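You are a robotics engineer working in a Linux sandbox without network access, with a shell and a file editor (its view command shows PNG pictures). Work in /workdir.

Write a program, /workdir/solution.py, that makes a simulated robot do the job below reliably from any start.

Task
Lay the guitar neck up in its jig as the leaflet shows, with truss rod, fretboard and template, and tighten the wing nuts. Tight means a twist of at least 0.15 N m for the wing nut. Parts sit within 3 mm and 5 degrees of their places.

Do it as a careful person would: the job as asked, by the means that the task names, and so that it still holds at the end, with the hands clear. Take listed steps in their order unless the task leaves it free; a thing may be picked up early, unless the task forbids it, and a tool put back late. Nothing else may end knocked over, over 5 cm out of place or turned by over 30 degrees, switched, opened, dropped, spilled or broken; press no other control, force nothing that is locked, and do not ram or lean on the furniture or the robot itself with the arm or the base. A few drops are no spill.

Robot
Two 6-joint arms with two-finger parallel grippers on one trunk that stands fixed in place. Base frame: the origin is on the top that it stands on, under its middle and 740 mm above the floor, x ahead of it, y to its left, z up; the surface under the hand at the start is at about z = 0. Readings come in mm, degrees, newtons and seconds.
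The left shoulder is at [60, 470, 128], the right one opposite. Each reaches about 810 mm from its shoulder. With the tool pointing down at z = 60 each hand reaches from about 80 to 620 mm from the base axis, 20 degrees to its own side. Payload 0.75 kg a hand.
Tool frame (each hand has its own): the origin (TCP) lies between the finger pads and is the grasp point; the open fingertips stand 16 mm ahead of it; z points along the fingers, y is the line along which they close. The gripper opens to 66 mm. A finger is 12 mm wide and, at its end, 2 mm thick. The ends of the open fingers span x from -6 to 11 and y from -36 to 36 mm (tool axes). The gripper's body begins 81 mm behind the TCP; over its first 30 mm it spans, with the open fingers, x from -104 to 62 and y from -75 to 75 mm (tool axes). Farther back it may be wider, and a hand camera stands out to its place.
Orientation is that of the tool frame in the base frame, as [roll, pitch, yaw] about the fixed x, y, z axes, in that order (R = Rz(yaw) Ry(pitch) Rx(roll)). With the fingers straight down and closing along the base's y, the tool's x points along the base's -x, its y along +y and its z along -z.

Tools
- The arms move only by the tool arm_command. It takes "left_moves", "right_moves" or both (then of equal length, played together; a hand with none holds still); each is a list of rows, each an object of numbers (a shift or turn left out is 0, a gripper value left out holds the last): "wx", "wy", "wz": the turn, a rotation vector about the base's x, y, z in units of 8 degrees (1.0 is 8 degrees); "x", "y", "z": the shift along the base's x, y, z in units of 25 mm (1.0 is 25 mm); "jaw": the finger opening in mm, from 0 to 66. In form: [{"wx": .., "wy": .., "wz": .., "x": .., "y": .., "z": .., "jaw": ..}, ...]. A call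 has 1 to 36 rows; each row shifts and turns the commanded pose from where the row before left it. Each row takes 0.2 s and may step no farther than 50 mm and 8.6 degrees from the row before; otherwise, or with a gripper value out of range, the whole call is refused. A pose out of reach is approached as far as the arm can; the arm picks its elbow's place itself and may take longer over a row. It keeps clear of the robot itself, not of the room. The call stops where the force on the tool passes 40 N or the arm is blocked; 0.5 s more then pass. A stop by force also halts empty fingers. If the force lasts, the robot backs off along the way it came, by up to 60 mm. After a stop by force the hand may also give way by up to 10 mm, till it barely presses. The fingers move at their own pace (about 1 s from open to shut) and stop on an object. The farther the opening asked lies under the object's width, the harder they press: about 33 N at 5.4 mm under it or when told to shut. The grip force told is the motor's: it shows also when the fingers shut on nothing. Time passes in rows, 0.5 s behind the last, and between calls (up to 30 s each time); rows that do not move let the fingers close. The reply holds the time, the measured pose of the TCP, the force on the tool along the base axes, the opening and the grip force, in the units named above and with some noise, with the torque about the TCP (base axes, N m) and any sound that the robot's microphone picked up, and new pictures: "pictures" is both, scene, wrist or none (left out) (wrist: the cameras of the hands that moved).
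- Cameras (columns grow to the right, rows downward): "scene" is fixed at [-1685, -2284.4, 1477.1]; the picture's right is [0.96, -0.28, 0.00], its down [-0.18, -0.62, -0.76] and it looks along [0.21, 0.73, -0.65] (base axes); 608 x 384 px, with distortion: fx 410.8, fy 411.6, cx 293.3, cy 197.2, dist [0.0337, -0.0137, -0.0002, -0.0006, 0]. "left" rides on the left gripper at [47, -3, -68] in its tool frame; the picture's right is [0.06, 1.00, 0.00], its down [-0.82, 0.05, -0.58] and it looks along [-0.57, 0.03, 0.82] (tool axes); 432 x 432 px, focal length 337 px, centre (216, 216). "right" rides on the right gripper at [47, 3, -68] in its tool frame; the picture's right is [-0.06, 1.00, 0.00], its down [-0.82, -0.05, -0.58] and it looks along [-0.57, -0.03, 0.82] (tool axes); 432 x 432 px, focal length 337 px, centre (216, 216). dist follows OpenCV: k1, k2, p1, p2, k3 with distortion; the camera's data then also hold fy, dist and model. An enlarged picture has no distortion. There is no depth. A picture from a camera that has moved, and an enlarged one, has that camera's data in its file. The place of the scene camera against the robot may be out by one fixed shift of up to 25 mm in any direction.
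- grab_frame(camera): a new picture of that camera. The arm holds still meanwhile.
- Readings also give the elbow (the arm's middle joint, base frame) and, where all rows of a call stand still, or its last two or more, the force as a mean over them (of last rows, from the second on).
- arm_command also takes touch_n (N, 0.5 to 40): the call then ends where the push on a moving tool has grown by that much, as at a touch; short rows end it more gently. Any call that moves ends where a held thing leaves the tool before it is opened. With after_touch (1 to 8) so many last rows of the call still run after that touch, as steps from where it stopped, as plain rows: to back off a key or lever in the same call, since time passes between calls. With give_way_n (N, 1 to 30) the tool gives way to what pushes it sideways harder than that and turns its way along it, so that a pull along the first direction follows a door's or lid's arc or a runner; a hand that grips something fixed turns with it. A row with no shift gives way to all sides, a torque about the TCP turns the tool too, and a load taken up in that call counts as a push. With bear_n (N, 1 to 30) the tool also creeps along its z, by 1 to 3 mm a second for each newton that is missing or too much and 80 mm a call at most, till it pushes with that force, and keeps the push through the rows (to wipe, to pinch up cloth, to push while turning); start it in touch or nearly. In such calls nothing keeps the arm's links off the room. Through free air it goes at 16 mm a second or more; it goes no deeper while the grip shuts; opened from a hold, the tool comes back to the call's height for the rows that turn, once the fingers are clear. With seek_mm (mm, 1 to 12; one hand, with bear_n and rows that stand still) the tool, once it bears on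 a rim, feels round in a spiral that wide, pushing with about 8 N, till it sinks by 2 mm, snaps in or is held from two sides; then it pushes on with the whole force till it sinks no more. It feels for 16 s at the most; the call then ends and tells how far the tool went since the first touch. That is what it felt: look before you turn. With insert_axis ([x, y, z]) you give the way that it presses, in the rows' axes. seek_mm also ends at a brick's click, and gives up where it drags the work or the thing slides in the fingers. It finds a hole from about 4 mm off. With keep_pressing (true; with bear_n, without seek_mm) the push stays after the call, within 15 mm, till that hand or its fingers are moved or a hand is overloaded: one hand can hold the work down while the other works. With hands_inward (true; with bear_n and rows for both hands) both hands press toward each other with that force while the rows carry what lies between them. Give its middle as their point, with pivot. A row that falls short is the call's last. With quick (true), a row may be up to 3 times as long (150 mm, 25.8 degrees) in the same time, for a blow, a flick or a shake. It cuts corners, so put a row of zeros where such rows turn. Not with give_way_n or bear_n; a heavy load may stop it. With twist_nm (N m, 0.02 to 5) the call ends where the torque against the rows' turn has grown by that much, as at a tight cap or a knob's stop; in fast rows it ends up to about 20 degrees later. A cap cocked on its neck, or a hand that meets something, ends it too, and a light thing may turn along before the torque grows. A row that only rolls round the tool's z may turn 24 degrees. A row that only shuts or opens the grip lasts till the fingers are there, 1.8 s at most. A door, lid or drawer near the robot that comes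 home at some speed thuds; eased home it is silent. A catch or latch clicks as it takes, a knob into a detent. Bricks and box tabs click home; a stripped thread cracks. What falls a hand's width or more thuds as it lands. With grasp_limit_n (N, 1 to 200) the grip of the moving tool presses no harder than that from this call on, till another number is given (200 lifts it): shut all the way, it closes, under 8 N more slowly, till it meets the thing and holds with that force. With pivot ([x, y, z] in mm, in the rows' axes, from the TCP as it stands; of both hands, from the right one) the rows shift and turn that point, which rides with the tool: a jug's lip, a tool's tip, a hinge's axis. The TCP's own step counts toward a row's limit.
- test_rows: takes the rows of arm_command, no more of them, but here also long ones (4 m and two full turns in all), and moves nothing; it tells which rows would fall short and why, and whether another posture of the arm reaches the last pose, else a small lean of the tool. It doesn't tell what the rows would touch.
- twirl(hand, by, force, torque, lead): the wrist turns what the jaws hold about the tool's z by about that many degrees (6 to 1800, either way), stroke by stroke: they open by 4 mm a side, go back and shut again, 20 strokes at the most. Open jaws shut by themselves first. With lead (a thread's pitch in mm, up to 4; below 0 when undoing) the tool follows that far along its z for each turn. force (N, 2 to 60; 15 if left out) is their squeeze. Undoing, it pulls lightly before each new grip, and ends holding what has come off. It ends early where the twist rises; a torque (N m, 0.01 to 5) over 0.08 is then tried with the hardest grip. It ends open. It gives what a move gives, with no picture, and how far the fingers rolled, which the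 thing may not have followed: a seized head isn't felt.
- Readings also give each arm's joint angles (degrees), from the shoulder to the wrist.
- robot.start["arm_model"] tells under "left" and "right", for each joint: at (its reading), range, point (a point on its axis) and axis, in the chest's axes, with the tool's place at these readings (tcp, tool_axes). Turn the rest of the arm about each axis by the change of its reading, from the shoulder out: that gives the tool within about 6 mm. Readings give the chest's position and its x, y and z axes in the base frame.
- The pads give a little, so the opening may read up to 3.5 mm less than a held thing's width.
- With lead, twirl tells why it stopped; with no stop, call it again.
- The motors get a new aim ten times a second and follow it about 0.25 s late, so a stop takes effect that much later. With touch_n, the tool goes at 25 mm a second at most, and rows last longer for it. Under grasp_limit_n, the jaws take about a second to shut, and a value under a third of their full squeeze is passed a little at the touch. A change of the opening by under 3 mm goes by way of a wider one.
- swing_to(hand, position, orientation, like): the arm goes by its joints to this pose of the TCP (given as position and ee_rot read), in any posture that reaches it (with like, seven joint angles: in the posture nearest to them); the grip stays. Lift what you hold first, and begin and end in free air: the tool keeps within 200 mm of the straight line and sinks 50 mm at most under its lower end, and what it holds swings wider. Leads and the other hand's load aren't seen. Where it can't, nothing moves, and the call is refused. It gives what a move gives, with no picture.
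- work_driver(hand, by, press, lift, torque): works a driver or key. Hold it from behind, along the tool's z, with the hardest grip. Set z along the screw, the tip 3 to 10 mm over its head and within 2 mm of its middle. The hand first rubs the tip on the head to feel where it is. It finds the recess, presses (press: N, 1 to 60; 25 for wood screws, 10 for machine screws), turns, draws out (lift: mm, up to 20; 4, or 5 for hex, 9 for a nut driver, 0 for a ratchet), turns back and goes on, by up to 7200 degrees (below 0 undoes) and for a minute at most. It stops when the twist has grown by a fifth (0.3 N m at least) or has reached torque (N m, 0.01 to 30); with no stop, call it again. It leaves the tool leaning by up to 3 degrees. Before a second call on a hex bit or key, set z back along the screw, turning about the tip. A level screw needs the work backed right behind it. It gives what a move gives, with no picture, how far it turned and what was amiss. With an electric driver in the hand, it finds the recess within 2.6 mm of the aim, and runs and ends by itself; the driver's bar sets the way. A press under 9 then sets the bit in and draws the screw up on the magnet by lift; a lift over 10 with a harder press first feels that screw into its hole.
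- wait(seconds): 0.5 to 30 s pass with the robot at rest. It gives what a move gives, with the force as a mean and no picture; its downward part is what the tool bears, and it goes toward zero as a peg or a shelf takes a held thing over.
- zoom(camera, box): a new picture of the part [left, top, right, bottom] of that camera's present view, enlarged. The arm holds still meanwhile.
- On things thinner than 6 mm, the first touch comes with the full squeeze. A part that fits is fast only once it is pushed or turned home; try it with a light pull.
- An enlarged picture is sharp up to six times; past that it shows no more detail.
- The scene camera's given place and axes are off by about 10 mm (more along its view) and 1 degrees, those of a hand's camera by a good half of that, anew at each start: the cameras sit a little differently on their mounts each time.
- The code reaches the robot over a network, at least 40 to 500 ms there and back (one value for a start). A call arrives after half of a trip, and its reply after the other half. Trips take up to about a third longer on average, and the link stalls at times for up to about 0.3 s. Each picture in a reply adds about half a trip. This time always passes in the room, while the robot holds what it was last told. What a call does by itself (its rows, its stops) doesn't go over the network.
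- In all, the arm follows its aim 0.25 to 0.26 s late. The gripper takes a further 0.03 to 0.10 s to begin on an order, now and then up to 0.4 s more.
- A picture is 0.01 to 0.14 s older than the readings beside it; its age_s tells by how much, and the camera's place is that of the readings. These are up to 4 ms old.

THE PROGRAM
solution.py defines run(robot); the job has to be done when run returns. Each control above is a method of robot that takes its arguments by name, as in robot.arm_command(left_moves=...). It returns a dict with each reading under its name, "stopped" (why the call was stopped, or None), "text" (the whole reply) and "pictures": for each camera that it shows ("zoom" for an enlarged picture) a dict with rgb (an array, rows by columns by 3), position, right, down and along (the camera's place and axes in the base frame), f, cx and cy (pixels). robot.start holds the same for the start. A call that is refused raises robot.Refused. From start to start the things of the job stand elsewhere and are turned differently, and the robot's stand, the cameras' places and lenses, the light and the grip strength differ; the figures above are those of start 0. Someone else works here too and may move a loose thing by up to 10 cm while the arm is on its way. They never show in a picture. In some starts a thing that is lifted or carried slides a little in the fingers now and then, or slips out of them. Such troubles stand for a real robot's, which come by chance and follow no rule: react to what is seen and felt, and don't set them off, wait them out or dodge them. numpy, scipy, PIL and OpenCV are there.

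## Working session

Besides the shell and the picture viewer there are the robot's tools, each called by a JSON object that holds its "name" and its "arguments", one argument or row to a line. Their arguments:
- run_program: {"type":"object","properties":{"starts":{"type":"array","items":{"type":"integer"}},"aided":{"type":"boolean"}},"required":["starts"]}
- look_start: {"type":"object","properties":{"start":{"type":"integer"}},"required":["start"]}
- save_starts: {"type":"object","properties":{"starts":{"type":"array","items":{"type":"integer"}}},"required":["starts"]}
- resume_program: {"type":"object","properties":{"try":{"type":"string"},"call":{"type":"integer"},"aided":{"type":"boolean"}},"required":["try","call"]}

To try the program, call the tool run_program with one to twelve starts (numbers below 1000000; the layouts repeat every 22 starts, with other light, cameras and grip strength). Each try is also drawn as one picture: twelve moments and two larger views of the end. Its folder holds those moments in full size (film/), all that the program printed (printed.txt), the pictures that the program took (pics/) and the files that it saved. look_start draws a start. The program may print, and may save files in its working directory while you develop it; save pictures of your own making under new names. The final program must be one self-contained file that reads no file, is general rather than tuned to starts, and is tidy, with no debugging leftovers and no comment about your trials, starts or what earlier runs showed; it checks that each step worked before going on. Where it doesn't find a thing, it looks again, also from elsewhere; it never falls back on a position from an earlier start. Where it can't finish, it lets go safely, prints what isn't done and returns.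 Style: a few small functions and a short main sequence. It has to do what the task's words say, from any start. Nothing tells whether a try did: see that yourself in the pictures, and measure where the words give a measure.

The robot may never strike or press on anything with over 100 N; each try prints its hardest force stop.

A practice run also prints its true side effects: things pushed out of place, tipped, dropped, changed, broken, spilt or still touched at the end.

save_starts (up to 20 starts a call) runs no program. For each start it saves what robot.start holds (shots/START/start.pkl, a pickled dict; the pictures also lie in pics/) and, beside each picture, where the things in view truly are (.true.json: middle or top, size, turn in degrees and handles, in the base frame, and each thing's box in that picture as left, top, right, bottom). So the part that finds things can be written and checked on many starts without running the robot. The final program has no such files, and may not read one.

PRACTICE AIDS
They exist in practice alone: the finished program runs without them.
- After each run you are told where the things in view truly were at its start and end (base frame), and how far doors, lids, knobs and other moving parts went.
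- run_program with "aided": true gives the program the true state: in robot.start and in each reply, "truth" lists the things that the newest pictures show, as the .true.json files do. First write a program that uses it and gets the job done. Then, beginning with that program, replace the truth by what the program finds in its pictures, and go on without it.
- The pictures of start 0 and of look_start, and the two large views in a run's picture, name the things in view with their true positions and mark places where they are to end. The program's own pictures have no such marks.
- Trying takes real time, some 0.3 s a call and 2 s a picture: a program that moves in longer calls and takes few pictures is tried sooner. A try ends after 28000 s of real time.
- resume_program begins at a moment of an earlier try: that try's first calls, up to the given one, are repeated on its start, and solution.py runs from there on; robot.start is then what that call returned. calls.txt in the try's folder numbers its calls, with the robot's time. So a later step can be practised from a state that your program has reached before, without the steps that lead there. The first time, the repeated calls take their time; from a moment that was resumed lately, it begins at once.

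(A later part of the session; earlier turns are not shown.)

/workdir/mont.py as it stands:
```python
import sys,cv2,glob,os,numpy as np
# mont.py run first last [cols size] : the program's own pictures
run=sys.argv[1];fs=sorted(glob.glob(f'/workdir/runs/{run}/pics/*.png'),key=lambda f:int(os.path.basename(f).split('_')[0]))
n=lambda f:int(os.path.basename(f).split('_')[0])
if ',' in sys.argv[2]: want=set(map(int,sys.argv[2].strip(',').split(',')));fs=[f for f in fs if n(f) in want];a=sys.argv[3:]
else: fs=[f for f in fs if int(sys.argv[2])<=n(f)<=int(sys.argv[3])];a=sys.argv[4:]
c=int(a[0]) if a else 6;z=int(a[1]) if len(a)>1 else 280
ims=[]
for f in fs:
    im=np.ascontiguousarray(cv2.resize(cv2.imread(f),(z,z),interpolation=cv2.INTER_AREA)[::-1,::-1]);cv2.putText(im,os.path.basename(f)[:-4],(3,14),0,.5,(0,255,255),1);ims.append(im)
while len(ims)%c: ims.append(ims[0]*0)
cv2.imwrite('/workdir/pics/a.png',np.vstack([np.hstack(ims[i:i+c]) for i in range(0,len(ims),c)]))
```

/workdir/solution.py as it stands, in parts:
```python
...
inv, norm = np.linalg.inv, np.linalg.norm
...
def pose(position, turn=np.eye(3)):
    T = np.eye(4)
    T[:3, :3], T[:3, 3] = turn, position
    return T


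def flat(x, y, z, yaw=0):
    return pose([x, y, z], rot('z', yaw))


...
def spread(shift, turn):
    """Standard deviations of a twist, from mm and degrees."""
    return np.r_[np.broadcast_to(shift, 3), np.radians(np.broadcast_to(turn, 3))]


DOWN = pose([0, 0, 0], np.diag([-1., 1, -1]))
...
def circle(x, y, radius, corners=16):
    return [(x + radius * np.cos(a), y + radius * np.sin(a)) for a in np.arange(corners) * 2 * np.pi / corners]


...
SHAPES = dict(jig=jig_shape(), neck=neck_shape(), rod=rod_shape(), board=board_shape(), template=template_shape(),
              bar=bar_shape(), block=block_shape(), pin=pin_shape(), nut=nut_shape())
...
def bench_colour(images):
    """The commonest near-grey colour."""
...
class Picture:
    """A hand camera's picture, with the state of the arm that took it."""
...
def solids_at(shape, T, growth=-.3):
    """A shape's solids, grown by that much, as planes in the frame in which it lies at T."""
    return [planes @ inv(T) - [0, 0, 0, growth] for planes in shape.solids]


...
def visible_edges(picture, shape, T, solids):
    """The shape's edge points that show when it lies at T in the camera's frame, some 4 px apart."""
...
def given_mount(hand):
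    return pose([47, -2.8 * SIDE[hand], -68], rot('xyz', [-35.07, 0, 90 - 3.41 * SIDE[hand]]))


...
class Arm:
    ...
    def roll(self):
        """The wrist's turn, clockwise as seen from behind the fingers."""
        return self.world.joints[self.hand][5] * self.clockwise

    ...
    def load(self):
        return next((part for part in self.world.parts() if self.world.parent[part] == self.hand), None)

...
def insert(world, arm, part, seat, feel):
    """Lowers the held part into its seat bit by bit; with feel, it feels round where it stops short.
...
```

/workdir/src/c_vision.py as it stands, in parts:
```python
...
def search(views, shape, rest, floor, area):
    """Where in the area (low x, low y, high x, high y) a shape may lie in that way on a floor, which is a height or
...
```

View /workdir/pics/a.png

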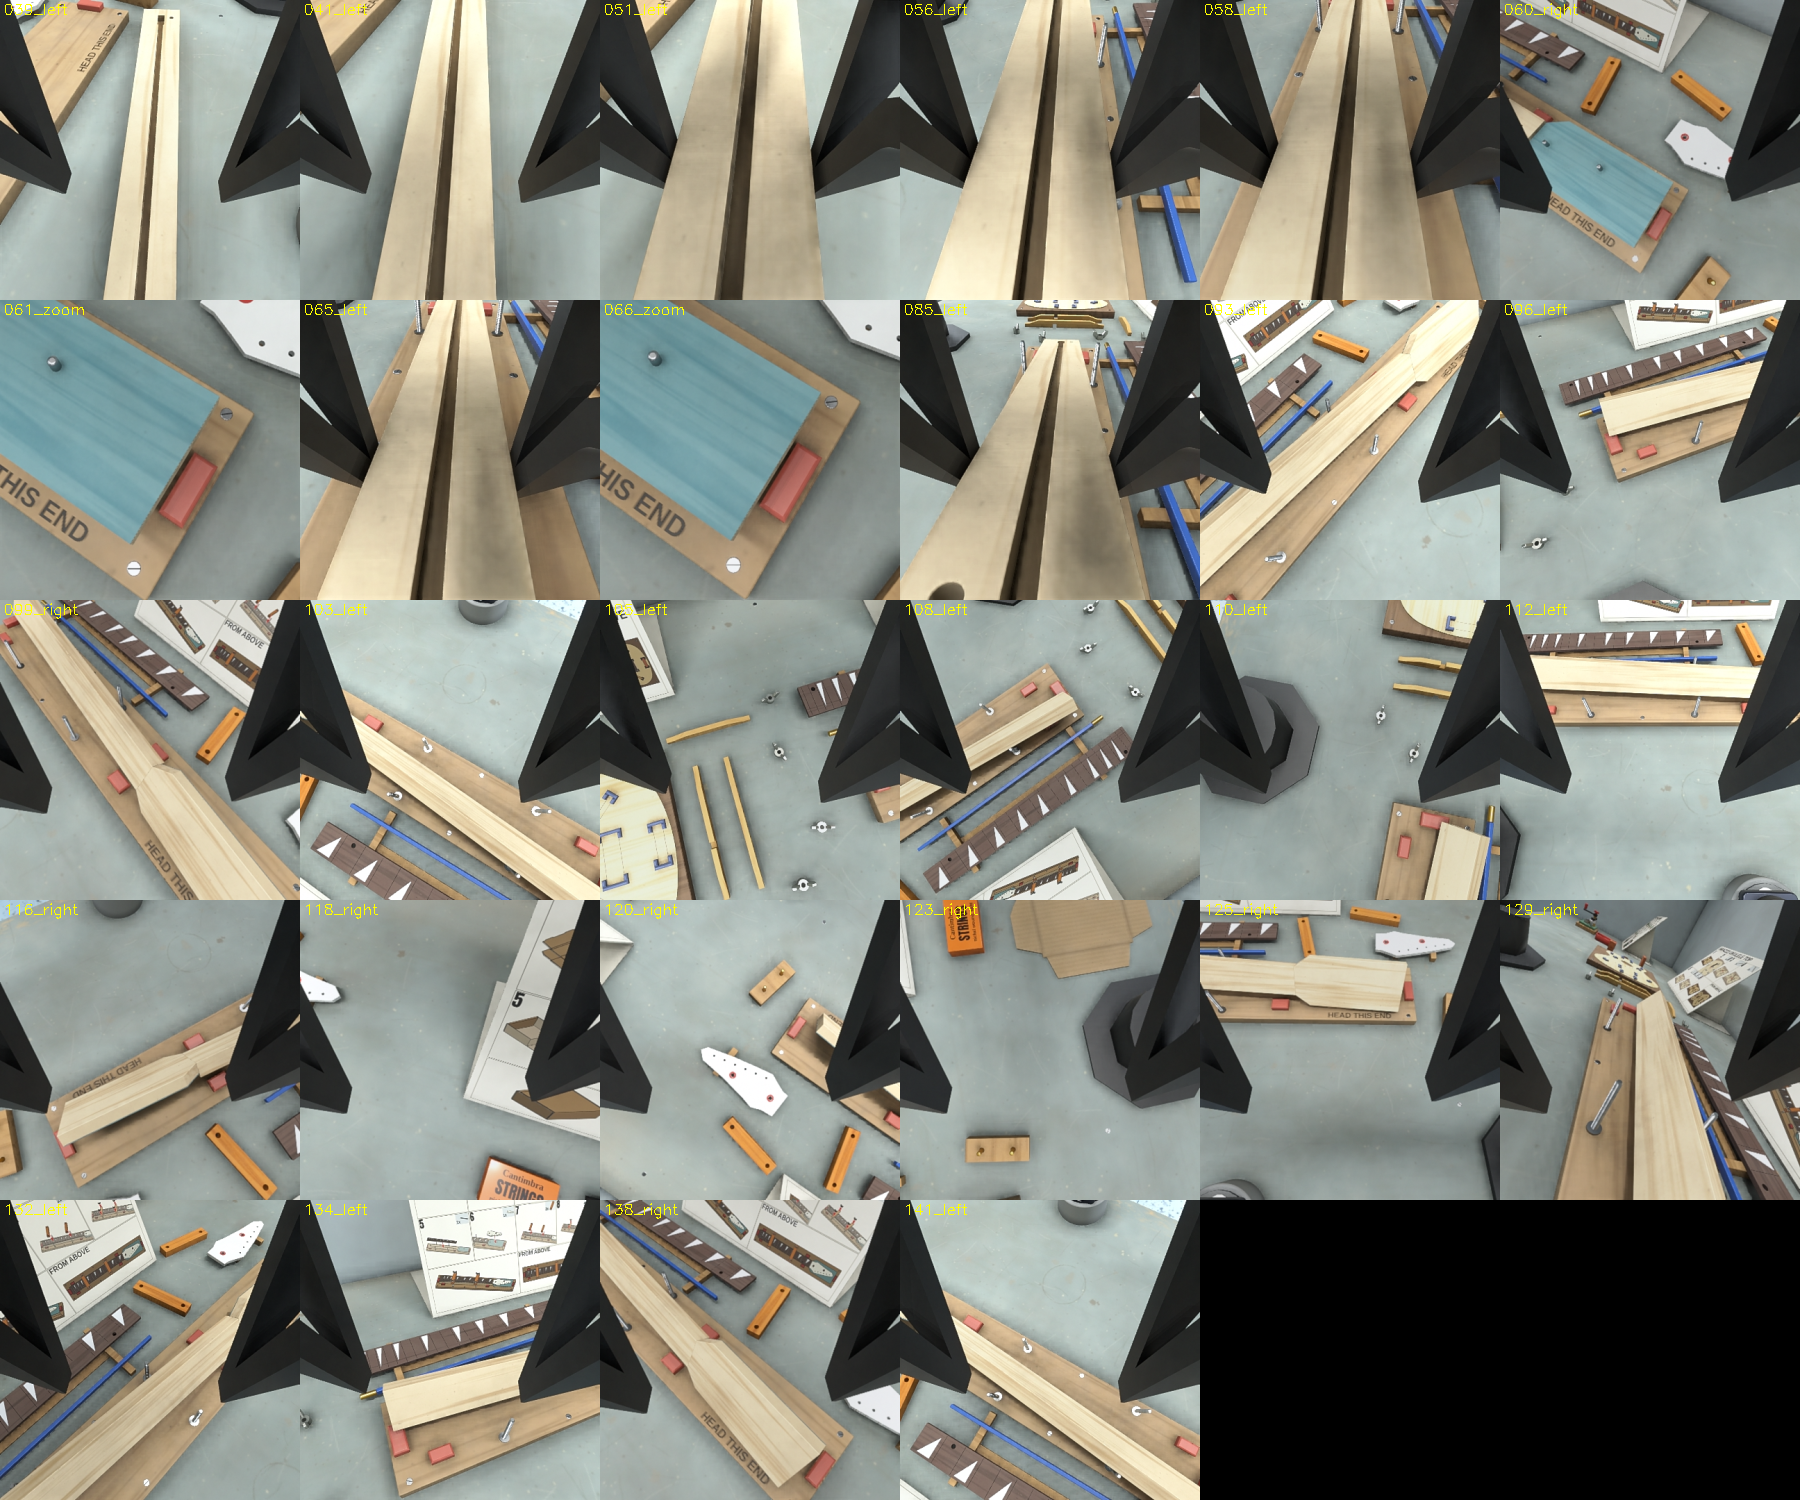

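```bash
cd /workdir; python3 - <<'E'
import json,numpy as np,sys
sys.path.insert(0,'.')
from solution import *
for n in ('041_left','051_left','056_left','058_left','065_left','085_left'):
    d=json.load(open(f'runs/039_start124/pics/{n}.json'))
    if n=='041_left': print(d)
    C=pose(d['position'],np.transpose([d['right'],d['down'],d['along']])); T=C@inv(given_mount('left'))
    print(n,T[:3,3].round(1),Rotation.from_matrix((T@inv(DOWN))[:3,:3]).as_euler('xyz',degrees=True).round(1))
E
python3 mont.py 039_start124 65,85,93,96,116,129 3 560; sed -n 100,266p runs/039_start124/calls.txt | awk '{printf "%s %s; ", $1,substr($4,1,2)}' | head -c 900
```

```text
{'position': [160.7, 96.8, 126.9], 'right': [0.9531, 0.2958, -0.065], 'down': [0.2776, -0.7676, 0.5776], 'along': [0.1209, -0.5685, -0.8137], 'f': 336.8, 'cx': 216.0, 'cy': 216.0, 'age_s': 0.04}
041_left [170.6  50.2  59.3] [ -3.7  -0.5 -76.1]
051_left [170.6  52.9  57.1] [ -3.6   0.6 -75.9]
056_left [358.2  37.7 138.5] [ 4.4  2.5 89.5]
058_left [365.4  37.5  65.4] [ 3.6 -3.3 89.8]
065_left [365.2  37.1  52.9] [ 3.6 -6.8 89.3]
085_left [366.1  38.6 105.2] [ 4.  -9.5 88.9]
100 sw; 101 gr; 102 sw; 103 gr; 104 sw; 105 sw; 106 gr; 107 sw; 108 sw; 109 gr; 110 sw; 111 gr; 112 sw; 113 sw; 114 gr; 115 sw; 116 sw; 117 gr; 118 sw; 119 gr; 120 sw; 121 gr; 122 sw; 123 gr; 124 sw; 125 gr; 126 sw; 127 sw; 128 gr; 129 sw; 130 gr; 131 sw; 132 gr; 133 sw; 134 gr; 135 sw; 136 gr; 137 sw; 138 sw; 139 gr; 140 sw; 141 gr; 142 sw; 143 sw; 144 gr; 145 sw; 146 sw; 147 gr; 148 sw; 149 gr; 150 sw; 151 gr; 152 sw; 153 gr; 154 sw; 155 gr; 156 sw; 157 gr; 158 sw; 159 sw; 160 gr; 161 sw; 162 gr; 163 sw; 164 gr; 165 sw; 166 gr; 167 sw; 168 gr; 169 sw; 170 sw; 171 gr; 172 sw; 173 gr; 174 sw; 175 sw; 176 gr; 177 sw; 178 sw; 179 gr; 180 sw; 181 gr;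 182 sw; 183 gr; 184 sw; 185 gr; 186 sw; 187 gr; 188 sw; 189 gr; 190 sw; 191 sw; 192 gr; 193 sw; 194 gr; 195 sw; 196 gr; 197 sw; 198 gr; 199 sw; 200 gr; 201 sw; 202 sw; 203 gr; 204 sw; 205 sw; 206 gr; 207 sw; 208 sw; 209 gr; 210 sw; 211 gr; 212 
```

View /workdir/pics/a.png

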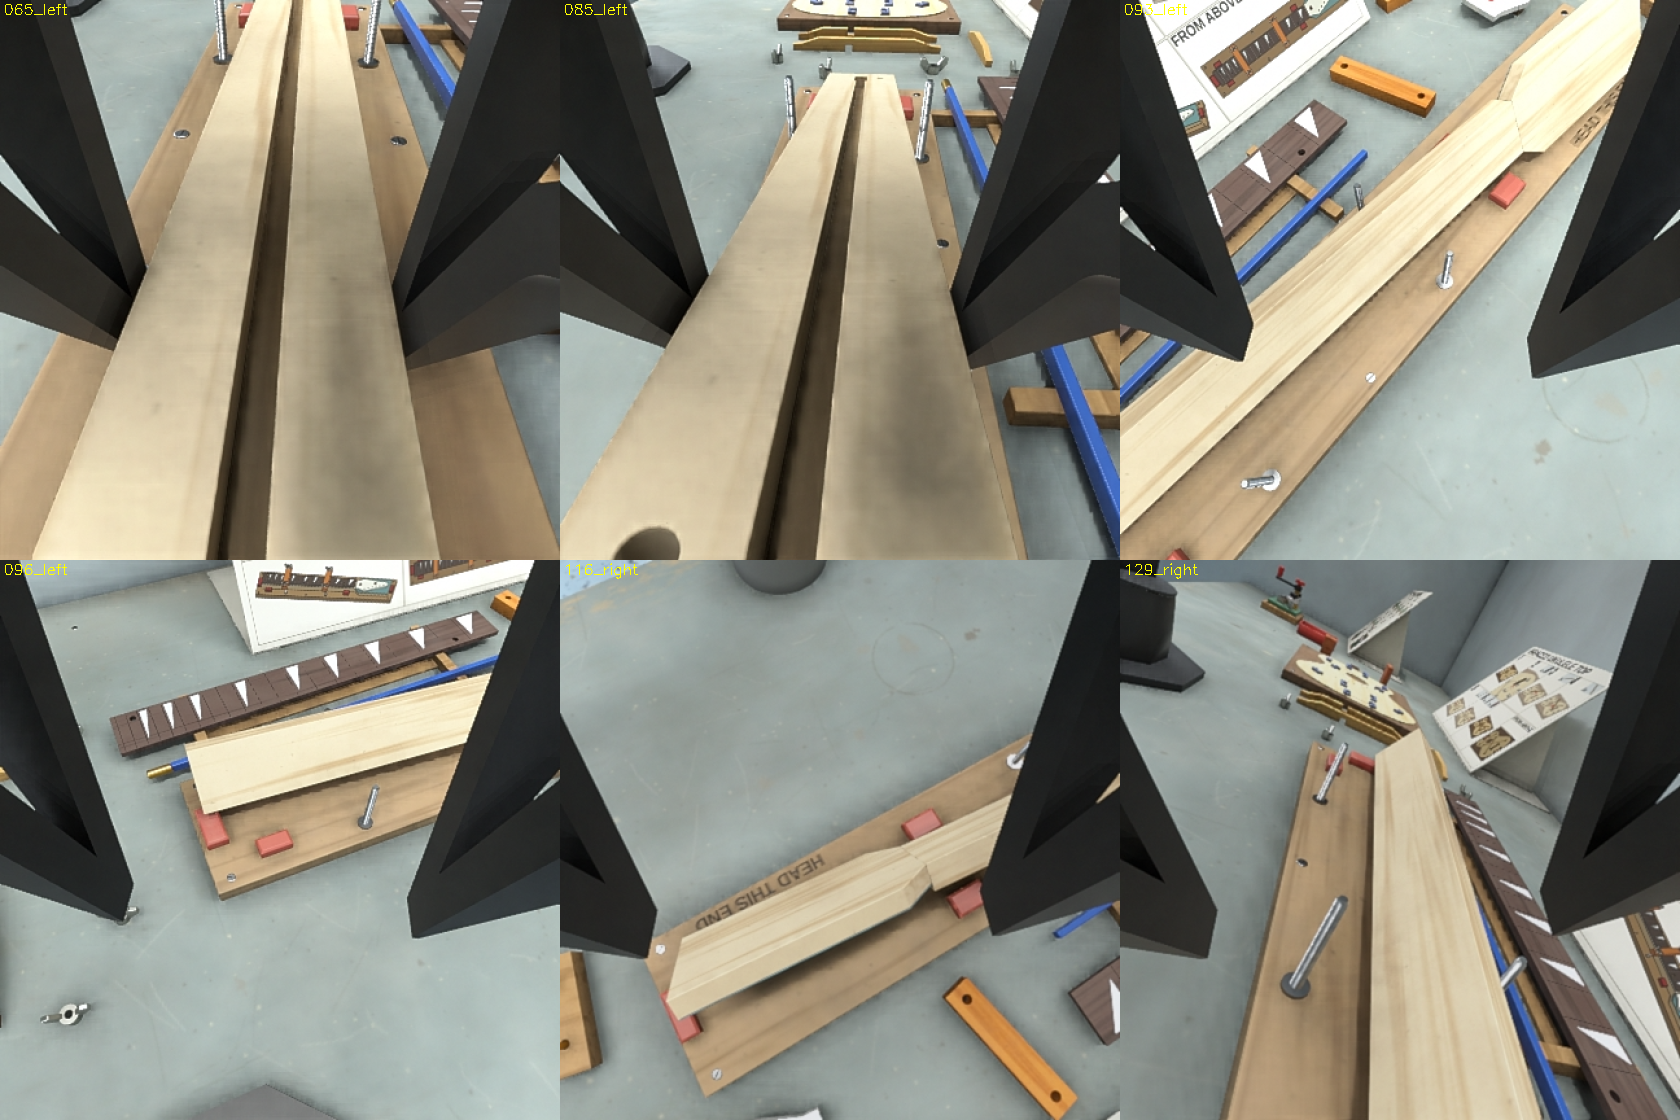

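```bash
cd /workdir; grep -h "MISHAP" runs/0{26,27,28,29,30,31,32,33,34,35}_*/printed.txt | sed 's/.*MISHAP [A-Za-z]* //; s/ in [a-z_]* <.*//' | sort | uniq -c | sort -rn; grep -l "tips in the" runs/0[23]*/printed.txt; echo; for f in runs/0{29,30,31,32,33,34,35}_*/printed.txt; do python3 - $f <<'E'
import sys,re
t=[re.search(r'neck in hand moved \[(.*)\]',l) for l in open(sys.argv[1])]
v=[[float(x) for x in m.group(1).split()] for m in t if m]
import numpy as np
if v:
    v=np.array(v); 
    if abs(v[:,4].sum())>2.5 or abs(v[:,0].sum())>4: print(sys.argv[1].split('/')[1],'x',v[:,0].round(1),'z',v[:,2].round(1),'pitch',v[:,4].round(1))
E
done
```

```text
     61 slips from the fingers
     31 is not where it was
     18 does not lie right
     12 cannot be gripped
      9 is hard to get at
      8 is out of reach
      7 does not go in
      3 does not stay where it is put
      2 tips in the fingers
runs/032_start60/printed.txt
runs/034_start71/printed.txt

030_start43 x [-0.4  0.7 -0.3 -0.1 -1.1  0.2 -0.8] z [ 0.1  4.6  0.1 -0.   0.3 -0.3  0.4] pitch [-0.2  2.8 -0.  -0.   0.1  1.1  0.5]
031_start45 x [-0.9  1.3  0.1  0.  -1.4  0.9 -0.8] z [-1.   2.1  0.1  0.   0.6 -0.4 -0.1] pitch [-0.3 -2.7 -0.1  0.   0.   0.  -0.1]
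031_start47 x [ 2.6  0.2 -0.   0.   2.7 -2.   0.6 -1.3 -0.  -0.5  0.3  0.2] z [ 0.2 -0.1  0.1 -0.   0.1 -0.4 -0.   0.6  0.  -1.5  1.5 -0. ] pitch [-1.8 -0.  -0.   0.   0.1 -0.2 -0.  -0.7  0.  -0.3  0.2  0. ]
034_start71 x [-0.4  0.   0.  -0.  -0.  -0.  -0.2 -1.   4.2  2.  -0.2 -0.2 -0.2 -0.1
 -1.1 -0.1  0.  -0.   0.2 -0.2 -0.4] z [-0.9 -0.   0.1  0.  -1.   1.  -0.1  1.1  1.6  3.2  0.5  0.1  0.1  0.1
  0.6  0.   0.   0.  -0.4  0.4 -0. ] pitch [-0.1 -0.  -0.1  0.   0.1 -0.1  0.1 -6.  -6.  -7.2 -1.4 -0.4 -0.4 -0.2
 -4.8  0.  -0.   0.   0.2 -0.2  0.2]
034_start80 x [-0.8 -0.7 -1.1  0.1 -0.9  0.   1.1] z [-0.9  1.4  0.  -0.   1.2 -1.1 -0.1] pitch [-0.6  3.1 -0.  -0.  -0.2  0.2  0.2]
035_start86 x [-0.6  2.6 -0.7 -0.  -0.3  0.  -0.4] z [-0.1  7.2  0.9  0.   0.6 -0.4  0.2] pitch [-0.2  7.2  1.4  0.   0.2  0.4  0.2]
```

```bash
cd /workdir; ls runs/039_start117/pics | grep png | sort -n | awk -F_ '$1>=400' | tr '\n' ' '
```

```text
401_zoom.png 405_zoom.png 411_left.png 413_left.png 414_zoom.png 430_zoom.png 435_zoom.png 442_zoom.png 447_zoom.png 452_zoom.png 458_left.png 460_left.png 462_left.png 464_zoom.png 466_zoom.png 468_zoom.png 470_zoom.png 472_zoom.png 474_zoom.png 477_zoom.png 488_left.png 490_left.png 492_left.png 494_zoom.png 496_zoom.png 498_zoom.png 500_zoom.png 502_zoom.png 505_zoom.png 516_left.png 518_left.png 520_left.png 522_zoom.png 524_zoom.png 526_zoom.png 528_zoom.png 530_zoom.png 532_zoom.png 534_zoom.png 536_zoom.png 538_zoom.png 540_zoom.png 543_zoom.png 545_zoom.png 547_zoom.png 549_zoom.png 551_zoom.png 553_zoom.png 555_zoom.png 557_zoom.png 559_zoom.png 561_zoom.png 563_left.png 565_left.png 567_left.png 569_left.png 571_left.png 574_right.png 577_right.png 579_right.png 581_right.png 583_right.png 586_zoom.png 588_zoom.png 590_zoom.png 592_zoom.png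 595_zoom.png 606_left.png 608_left.png 610_left.png 612_zoom.png 614_zoom.png 616_zoom.png 618_zoom.png 620_zoom.png 622_zoom.png 624_zoom.png 626_zoom.png 628_zoom.png 630_zoom.png 632_zoom.png 634_zoom.png 636_zoom.png 638_zoom.png 640_zoom.png 642_zoom.png 645_zoom.png 647_zoom.png 649_zoom.png 651_zoom.png 653_left.png 655_left.png 657_left.png 659_left.png 661_left.png 664_right.png 666_right.png 668_right.png 670_right.png 672_right.png 676_zoom.png 678_zoom.png 680_zoom.png 683_zoom.png 695_left.png 697_left.png 699_left.png 701_zoom.png 703_zoom.png 705_zoom.png 707_zoom.png 709_zoom.png 711_zoom.png 714_zoom.png 716_zoom.png 718_zoom.png 720_zoom.png 722_zoom.png 724_zoom.png 726_zoom.png 728_zoom.png 730_zoom.png 732_zoom.png 734_zoom.png 736_zoom.png 738_zoom.png 740_zoom.png 742_left.png 744_left.png 746_left.png 748_left.png 750_left.png 753_right.png 755_right.png 758_right.png 760_right.png 762_right.png 765_zoom.png 767_zoom.png 769_zoom.png 772_zoom.png 783_left.png 785_left.png 787_left.png 789_zoom.png 791_zoom.png 794_zoom.png 796_zoom.png 798_zoom.png 800_zoom.png 802_zoom.png 804_zoom.png 806_zoom.png 808_zoom.png 810_zoom.png 812_zoom.png 814_zoom.png 816_zoom.png 818_zoom.png 820_zoom.png 822_zoom.png 824_zoom.png 826_zoom.png 828_zoom.png 830_left.png 832_left.png 834_left.png 836_left.png 838_left.png 842_right.png 844_right.png 846_right.png 848_right.png 850_right.png 853_zoom.png 855_zoom.png 857_zoom.png 860_zoom.png 
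```

```bash
cd /workdir; python3 mont.py 039_start117 395 505 6 300
```

```text
(no output)
```

View /workdir/pics/a.png

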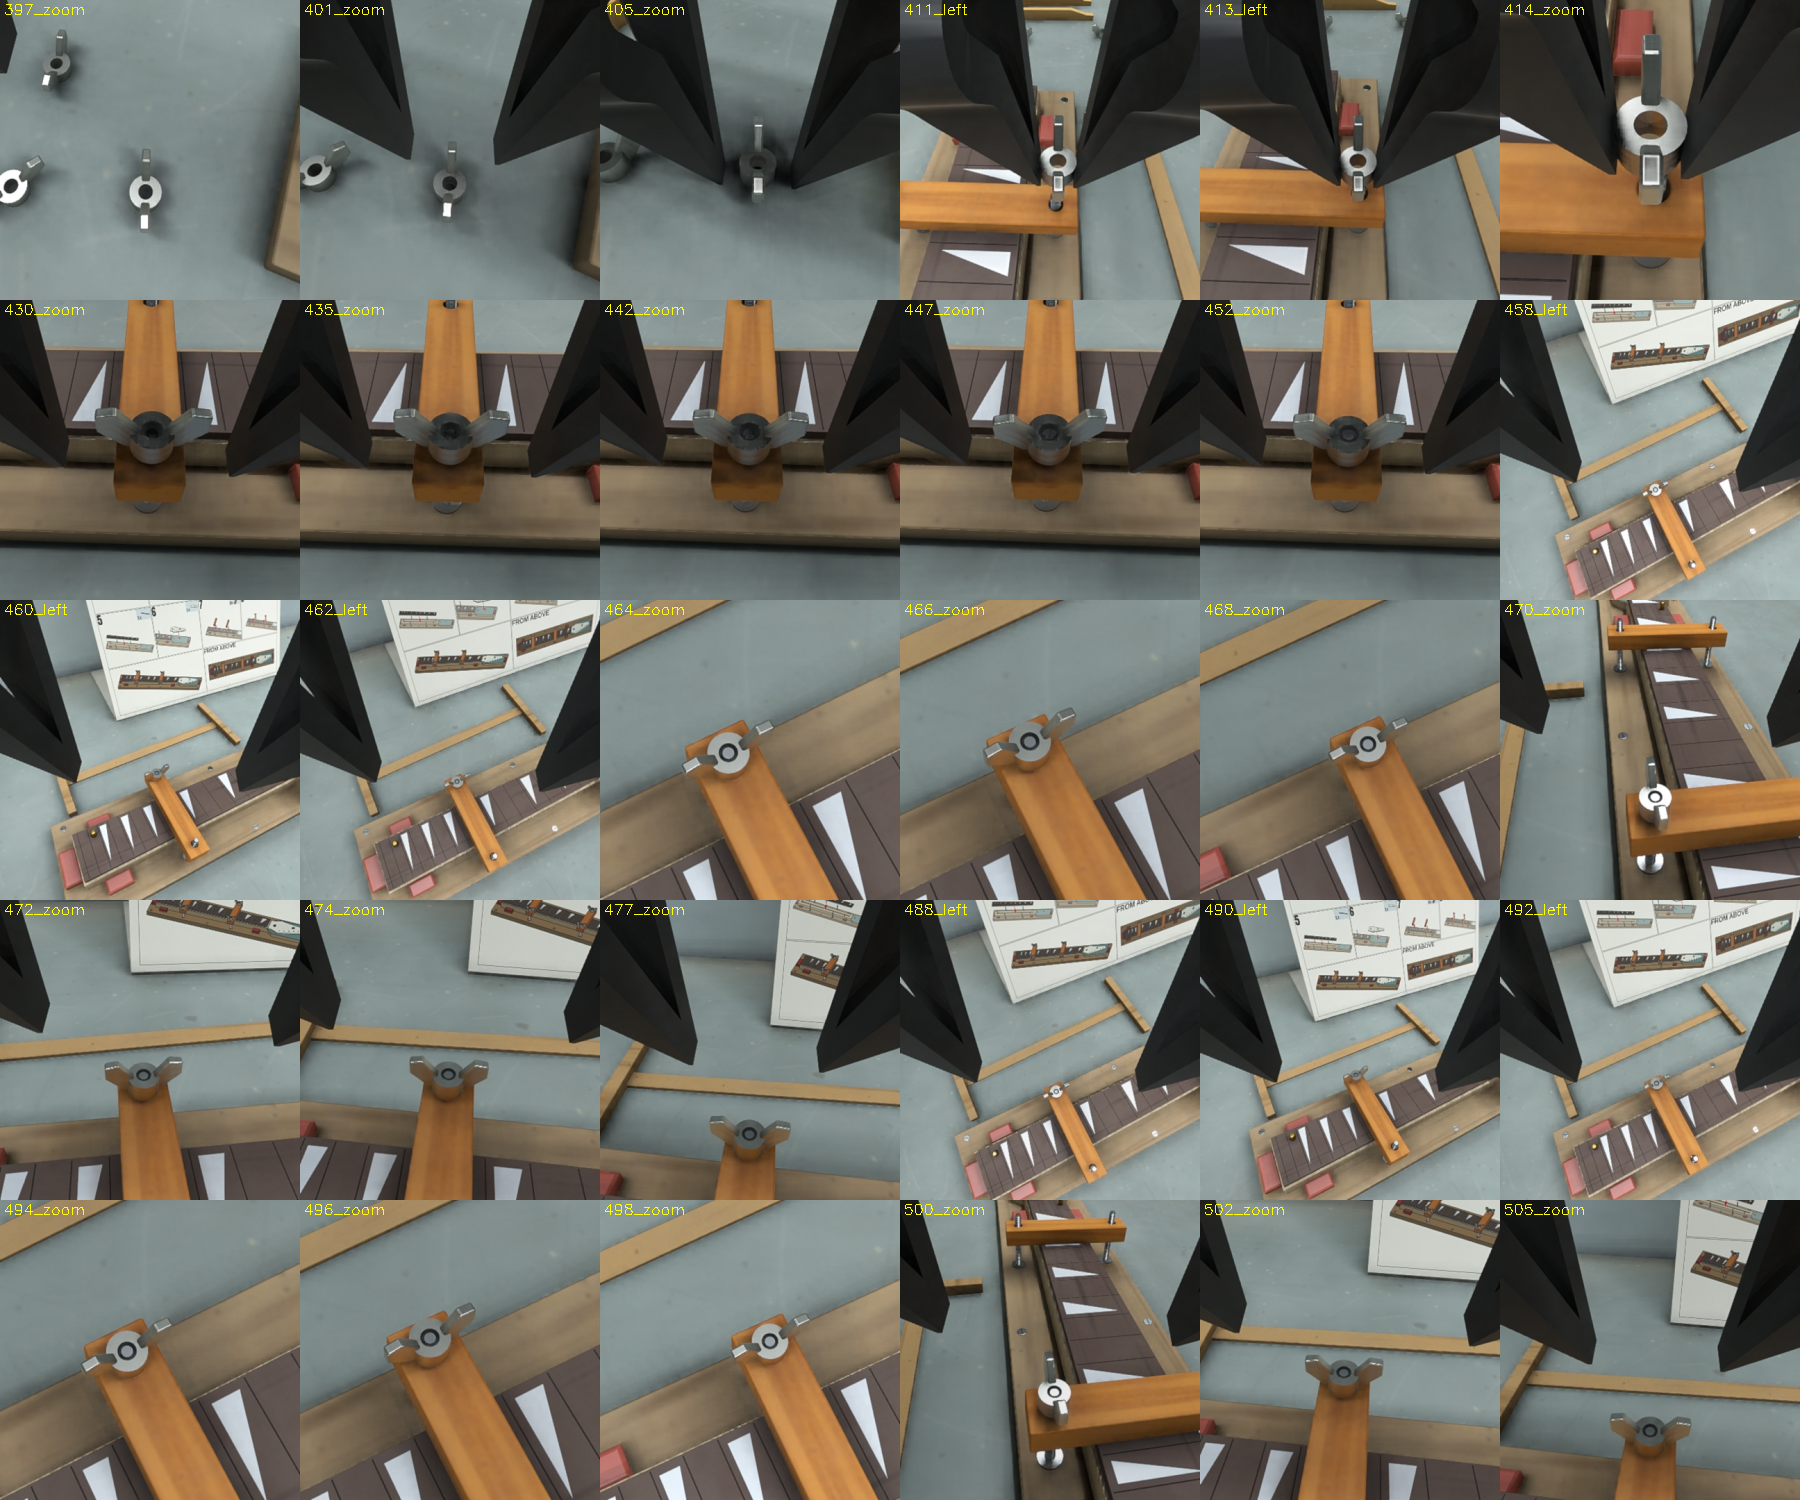

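```bash
cd /workdir; export OMP_NUM_THREADS=1; python3 mont.py 039_start117 414,430,435,452 4 432; cp pics/a.png pics/b.png; grep -n "" runs/039_start117/calls.txt | sed -n 372,412p | awk '{printf "%s %s %s; ", $1,$2,substr($4,1,4)}'; echo; python3 - <<'E'
import json,numpy as np,sys
sys.path.insert(0,'.')
from solution import *
for n in ('411_left','413_left','414_zoom','430_zoom','435_zoom','442_zoom','447_zoom','452_zoom'):
    d=json.load(open(f'runs/039_start117/pics/{n}.json'))
    C=pose(d['position'],np.transpose([d['right'],d['down'],d['along']])); T=C@inv(given_mount('left'))
    print(n,T[:3,3].round(1),Rotation.from_matrix((T@inv(DOWN))[:3,:3]).as_euler('xyz',degrees=True).round(1), d['f'],d['cx'],d['cy'])
E
```

```text
372:372 501.1 arm_; 373:373 502.7 arm_; 374:374 504.3 arm_; 375:375 505.9 arm_; 376:376 507.4 arm_; 377:377 509.1 arm_; 378:378 512.2 arm_; 379:379 515.4 arm_; 380:380 517.0 arm_; 381:381 519.8 arm_; 382:382 521.0 arm_; 383:383 521.0 zoom; 384:384 523.9 arm_; 385:385 525.4 arm_; 386:386 529.0 arm_; 387:387 530.2 arm_; 388:388 530.2 zoom; 389:389 533.1 arm_; 390:390 534.6 arm_; 391:391 536.2 arm_; 392:392 539.0 arm_; 393:393 540.2 arm_; 394:394 540.3 zoom; 395:395 543.2 arm_; 396:396 544.8 arm_; 397:397 547.5 arm_; 398:398 548.9 arm_; 399:399 549.0 zoom; 400:400 551.8 arm_; 401:401 553.4 arm_; 402:402 556.2 arm_; 403:403 557.4 arm_; 404:404 557.5 zoom; 405:405 558.7 arm_; 406:406 560.6 arm_; 407:407 561.8 arm_; 408:408 564.5 swin; 409:409 564.6 grab; 410:410 566.3 swin; 411:411 566.3 grab; 412:412 567.7 swin; 
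411_left [415.1 273.8 113.5] [ 0.8 -2.  85.6] 336.8 216.0 216.0
413_left [413.5 275.3  95.8] [ 0.9 -2.3 85.5] 336.8 216.0 216.0
414_zoom [413.4 275.3  95.7] [ 0.9 -2.3 85.5] 667.4 237.8 283.4
430_zoom [414.9 271.8  79.2] [ -1.5  -0.5 175.1] 418.1 234.6 250.8
435_zoom [415.2 273.   79.3] [ -1.7  -0.8 175. ] 415.7 230.8 249.3
442_zoom [414.2 271.9  80. ] [ -1.1  -0.5 175.3] 415.7 238.2 255.5
447_zoom [414.4 273.3  80.5] [ -1.4  -0.5 175.3] 415.7 232.0 255.5
452_zoom [415.  271.6  80.9] [ -1.   -0.6 175.3] 415.7 239.5 254.3
```

View /workdir/pics/b.png

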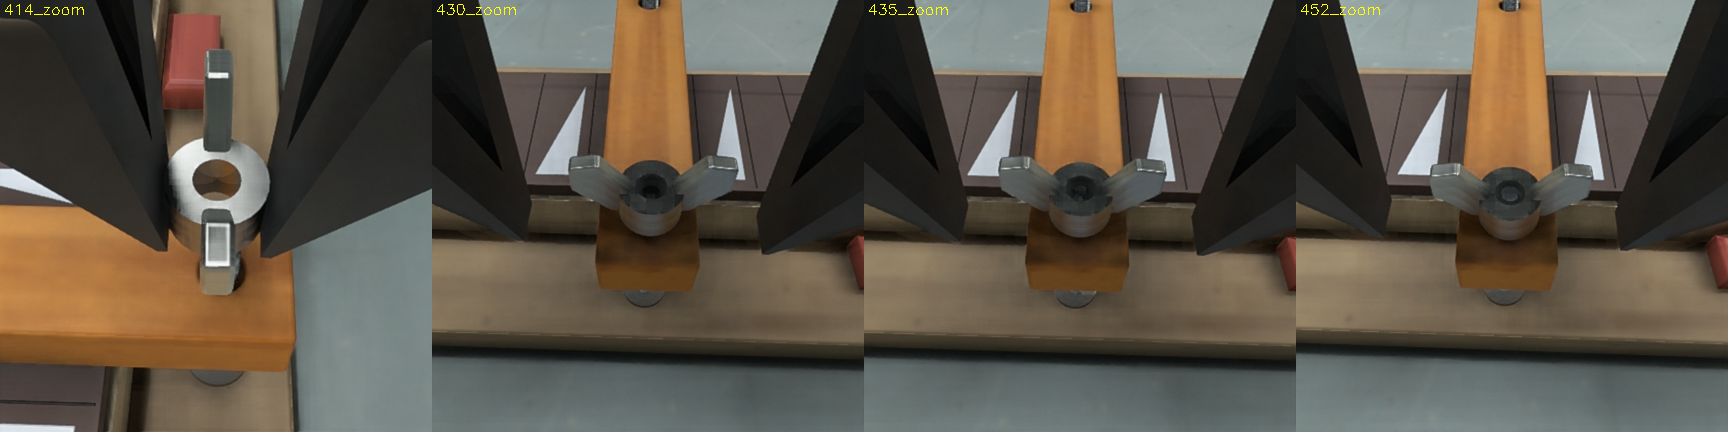

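```bash
cd /workdir; export OMP_NUM_THREADS=1; cat > dev/re117.py <<'E'
import sys,json,glob
sys.path.insert(0,'/workdir'); sys.path.insert(0,'/workdir/dev')
from solution import *
from PIL import Image
run='runs/039_start117/pics/'
def load(n):
    d=json.load(open(run+n+'.json')); d['rgb']=np.array(Image.open(run+n+'.png').convert('RGB')); return d
bench=bench_colour([load(f.split('/')[-1][:-4])['rgb'] for f in sorted(glob.glob(run+'0*_left.png'))[1:6]])
def weights(pixel,normal):
    n=len(pixel); w=1/((abs(normal@normal.T)>.92).sum(1)+3)
    return dict(old=np.ones(n)/max(n,50),dir3=w/w.sum()*min(1,n/50))
for n,(u,v) in (('430_zoom',(218,188)),('435_zoom',(216,188)),('452_zoom',(214,191))):
    d=load(n); pic=Picture(d,'left',None,54,bench)
    C=pose(d['position'],np.transpose([d['right'],d['down'],d['along']]))
    ray=C[:3,:3]@np.array([(432-u-d['cx'])/d['f'],(432-v-d['cy'])/d['f'],1]); 
    top=C[:3,3]+ray*(76.5-C[2,3])/ray[2]; T=inv(C)@flat(top[0],top[1],66.5,175)
    print(n,top.round(1))
    prior=np.diag(spread(3.2,0)**2); solids=solids_at(pic.fingers,inv(given_mount('left')),.8)
    slopes=pic.slopes(T[None,:3,3],T[:3,3])[0]; doubt=slopes@prior@slopes.T+np.eye(2)
    span=int(min(3.5*np.sqrt(doubt.diagonal().max()),14*pic.f/T[2,3])); shifts=np.dstack(np.meshgrid(*[np.arange(-span,span+1)]*2))
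    light=np.ascontiguousarray(pic.colours[...,2])
    steps=abs(np.dstack([cv2.Sobel(light,-1,1,0),cv2.Sobel(light,-1,0,1)])@np.float32(circle(0,0,1)[:8]).T)
    steps=cv2.blur(np.clip((steps-2*np.roll(steps,4,-1))/.15-.3,0,1),(3,3)); steps=np.pad(steps.transpose(2,0,1),((0,0),(span,span),(span,span)))
    base=-(shifts@inv(doubt)*shifts).sum(2)/250; L=len(base); res={}
    for yaw in range(-88,90,4):
        pixel,normal=visible_edges(pic,SHAPES['nut'],T@flat(0,0,0,yaw),solids)[:2]
        dirs=np.int32(np.round(np.arctan2(normal[:,1],normal[:,0])*8/np.pi))%8
        st=np.array([steps[k,b:b+L,a:a+L].ravel() for (a,b),k in zip(np.int32(pixel),dirs)])
        for name,w in weights(pixel,normal).items():
            s=w@st+base.ravel(); res.setdefault(name,[]).append((s.max(),shifts.reshape(-1,2)[s.argmax()]))
    for name,r in res.items(): print(name,' '.join('%.2f'%x[0] for x in r[::2]), max(r,key=lambda x:x[0])[1])
E
python3 dev/re117.py
```

```text
430_zoom [414.  276.1  76.5]
old 0.49 0.46 0.37 0.35 0.39 0.43 0.38 0.40 0.44 0.37 0.40 0.40 0.35 0.37 0.38 0.39 0.39 0.40 0.39 0.36 0.33 0.40 0.44 [-2  2]
dir3 0.47 0.46 0.39 0.35 0.37 0.44 0.40 0.45 0.51 0.47 0.54 0.53 0.46 0.48 0.45 0.43 0.41 0.42 0.40 0.40 0.35 0.42 0.45 [-2  2]
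435_zoom [413.9 276.2  76.5]
old 0.46 0.41 0.37 0.31 0.35 0.40 0.35 0.39 0.41 0.33 0.39 0.37 0.33 0.35 0.36 0.35 0.38 0.36 0.39 0.35 0.32 0.39 0.46 [-2  1]
dir3 0.44 0.39 0.38 0.30 0.36 0.43 0.38 0.44 0.50 0.42 0.49 0.53 0.43 0.45 0.41 0.39 0.41 0.36 0.40 0.37 0.32 0.41 0.47 [-1  0]
452_zoom [414.6 276.2  76.5]
old 0.42 0.42 0.40 0.39 0.39 0.43 0.37 0.40 0.40 0.37 0.40 0.38 0.35 0.36 0.41 0.39 0.36 0.44 0.41 0.38 0.40 0.37 0.43 [ 0 -1]
dir3 0.41 0.41 0.40 0.40 0.39 0.44 0.41 0.46 0.47 0.48 0.53 0.55 0.46 0.48 0.50 0.43 0.39 0.46 0.42 0.39 0.41 0.38 0.43 [-1 -2]
```

```bash
cd /workdir; cat dev/nutset.py dev/nutshow.py; ls -la dev/nutset.pkl
```

```text
"""Collects sweep inputs: true nuts from logged runs, non-nuts from plain runs."""
import sys, json, pickle, glob, re, os, random
sys.path.insert(0, '/workdir')
import solution as S
from solution import *
cv2.setNumThreads(1); random.seed(1)
cases = []
class Got(Exception): pass
def grab(picture, shape, T, prior, turns, solids): raise Got(T, prior, solids)
S.sweep = grab
def logged(run, want):
    lines = open(f'{run}/printed.txt').read().split('\n'); start = pickle.load(open(f'{run}/start.pkl', 'rb'))[0]
    chains = {h: Chain(start, h) for h in SIDE}
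    for l in lines:
        m = re.match(r'\[(\d+) \d+s\]    nut (True|False) (\S+) \(([-\d.]+),([-\d.]+),([-\d.]+) yaw ([-\d.]+) tilt ([\d.]+)\)', l)
        if not m or m[2] == 'False' or not os.path.exists(f'{run}/looks/{int(m[1]):04d}.pkl') or not want(m): continue
        snap, (data, opening, bench), hand, joints = pickle.load(open(f'{run}/looks/{int(m[1]):04d}.pkl', 'rb'))
        w = World(chains, {h: chains[h].home for h in SIDE}); w.restore(snap)
        nuts = [n for n in w.parts() if n in NUTS and str(w.parent[n]) == m[3]]
        if not nuts: continue
        nut = min(nuts, key=lambda n: norm(w.value[n][:2, 3] - [float(m[4]), float(m[5])]))
        pic = Picture(data, hand, joints, opening, bench)
        d = norm((w[nut] - w[hand])[:3, 3])
        kind = 'held' if m[3] in SIDE else 'stud' if m[3] == 'jig' else 'shaded' if d < 35 else 'near' if d < 90 else 'over' if d < 230 else 'visit'
        doubt = dict(held=spread([.3, .1, .3], 0), stud=spread([.1, .1, 2], 0), visit=np.zeros(6)).get(kind, spread([1.5, 1.5, .1], 0))
        try: w.see_nut(pic, nut, doubt)
        except Got as g:
            rest = np.eye(4) if w.parent[nut] else rest_of(nut, w[nut])
            cases.append(dict(tag=f'{run[5:]}:{m[1]}', kind=kind, true=True, tilt=float(m[8]) * (m[3] == 'None'), raw=(data, opening, bench), T=g.args[0], prior=g.args[1], solids=g.args[2], rest=rest))
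def plain(run, numbers, kind):
    bench = bench_colour([cv2.imread(f)[..., ::-1] for f in sorted(glob.glob(f'runs/{run}/pics/0[01]?_left.png'))])
    for n in numbers:
        f = glob.glob(f'runs/{run}/pics/{n}_zoom.json')
        if not f: continue
        d = json.load(open(f[0])); d['rgb'] = cv2.imread(f[0][:-4] + 'png')[..., ::-1].copy()
        C = pose(d['position'], Rotation.from_matrix(np.transpose([d['right'], d['down'], d['along']])).as_matrix())
        ray = C[:3, :3] @ [(216 - d['cx']) / d['f'], (216 - d['cy']) / d['f'], 1]; p = C[:3, 3] + ray * (10 - C[2, 3]) / ray[2]
        if C[2, 3] < 200: continue
        cases.append(dict(tag=f'{run}:{n}', kind=kind, true=False, tilt=0, raw=(d, 66, bench), T=inv(C) @ flat(*p[:2], 0), prior=np.diag(spread(6, 0) ** 2), solids=[], rest=np.eye(4)))
plain('038_start108', range(780, 990), 'visit'); plain('038_start113', range(623, 760), 'visit')
print(len(cases))
for run in sorted(glob.glob('runs/03[45]_start*')): logged(run, lambda m: random.random() < (.3 if m[3] == 'None' else .12))
print(len(cases))
for run in sorted(glob.glob('runs/0[123]*_start*')):
    if os.path.exists(f'{run}/start.pkl') and os.path.exists(f'{run}/printed.txt'):
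        try: logged(run, lambda m: m[3] == 'None' and float(m[8]) > 60)
        except Exception as e: print(run, repr(e)[:80])
pickle.dump(cases, open('dev/nutset.pkl', 'wb'))
from collections import Counter
print(Counter((c['kind'], c['true'], c['tilt'] > 60) for c in cases)); print([c['tag'] for c in cases if c['tilt'] > 60])
import pickle, numpy as np
np.set_printoptions(precision=2, suppress=True, linewidth=200)
R = pickle.load(open('dev/nutres.pkl', 'rb'))
for name in R[0]['res'][0]:
    print('==', name)
    up = lambda r: r['res'][0].get(name, (0,))[0]; fal = lambda r: max(x.get(name, (0,))[0] for x in r['res'][1:])
    neg = [r for r in R if not r['true']]
    print(' neg upright top', np.sort([up(r) for r in neg])[-6:], 'fallen top', np.sort([fal(r) for r in neg])[-8:])
    for kind in ('visit', 'over', 'near', 'shaded', 'stud', 'held'):
        P = [r for r in R if r['true'] and r['kind'] == kind and r['tilt'] < 60]
        mv = np.sort([np.linalg.norm(r['res'][0][name][1] - r['res'][0]['old'][1]) for r in P])[-3:]
        print(f' {kind:6} low', np.sort([up(r) for r in P])[:3], 'med %.2f' % np.median([up(r) for r in P]), 'moved', mv, *(['fallen-up', np.sort([fal(r) - up(r) for r in P])[-2:]] if kind not in ('stud', 'held') else []))
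    print(' fallen', [(round(up(r), 2), round(fal(r), 2)) for r in R if r['tilt'] > 60])
-rw-r--r-- 1 agent agent 169022430 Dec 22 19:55 dev/nutset.pkl
```

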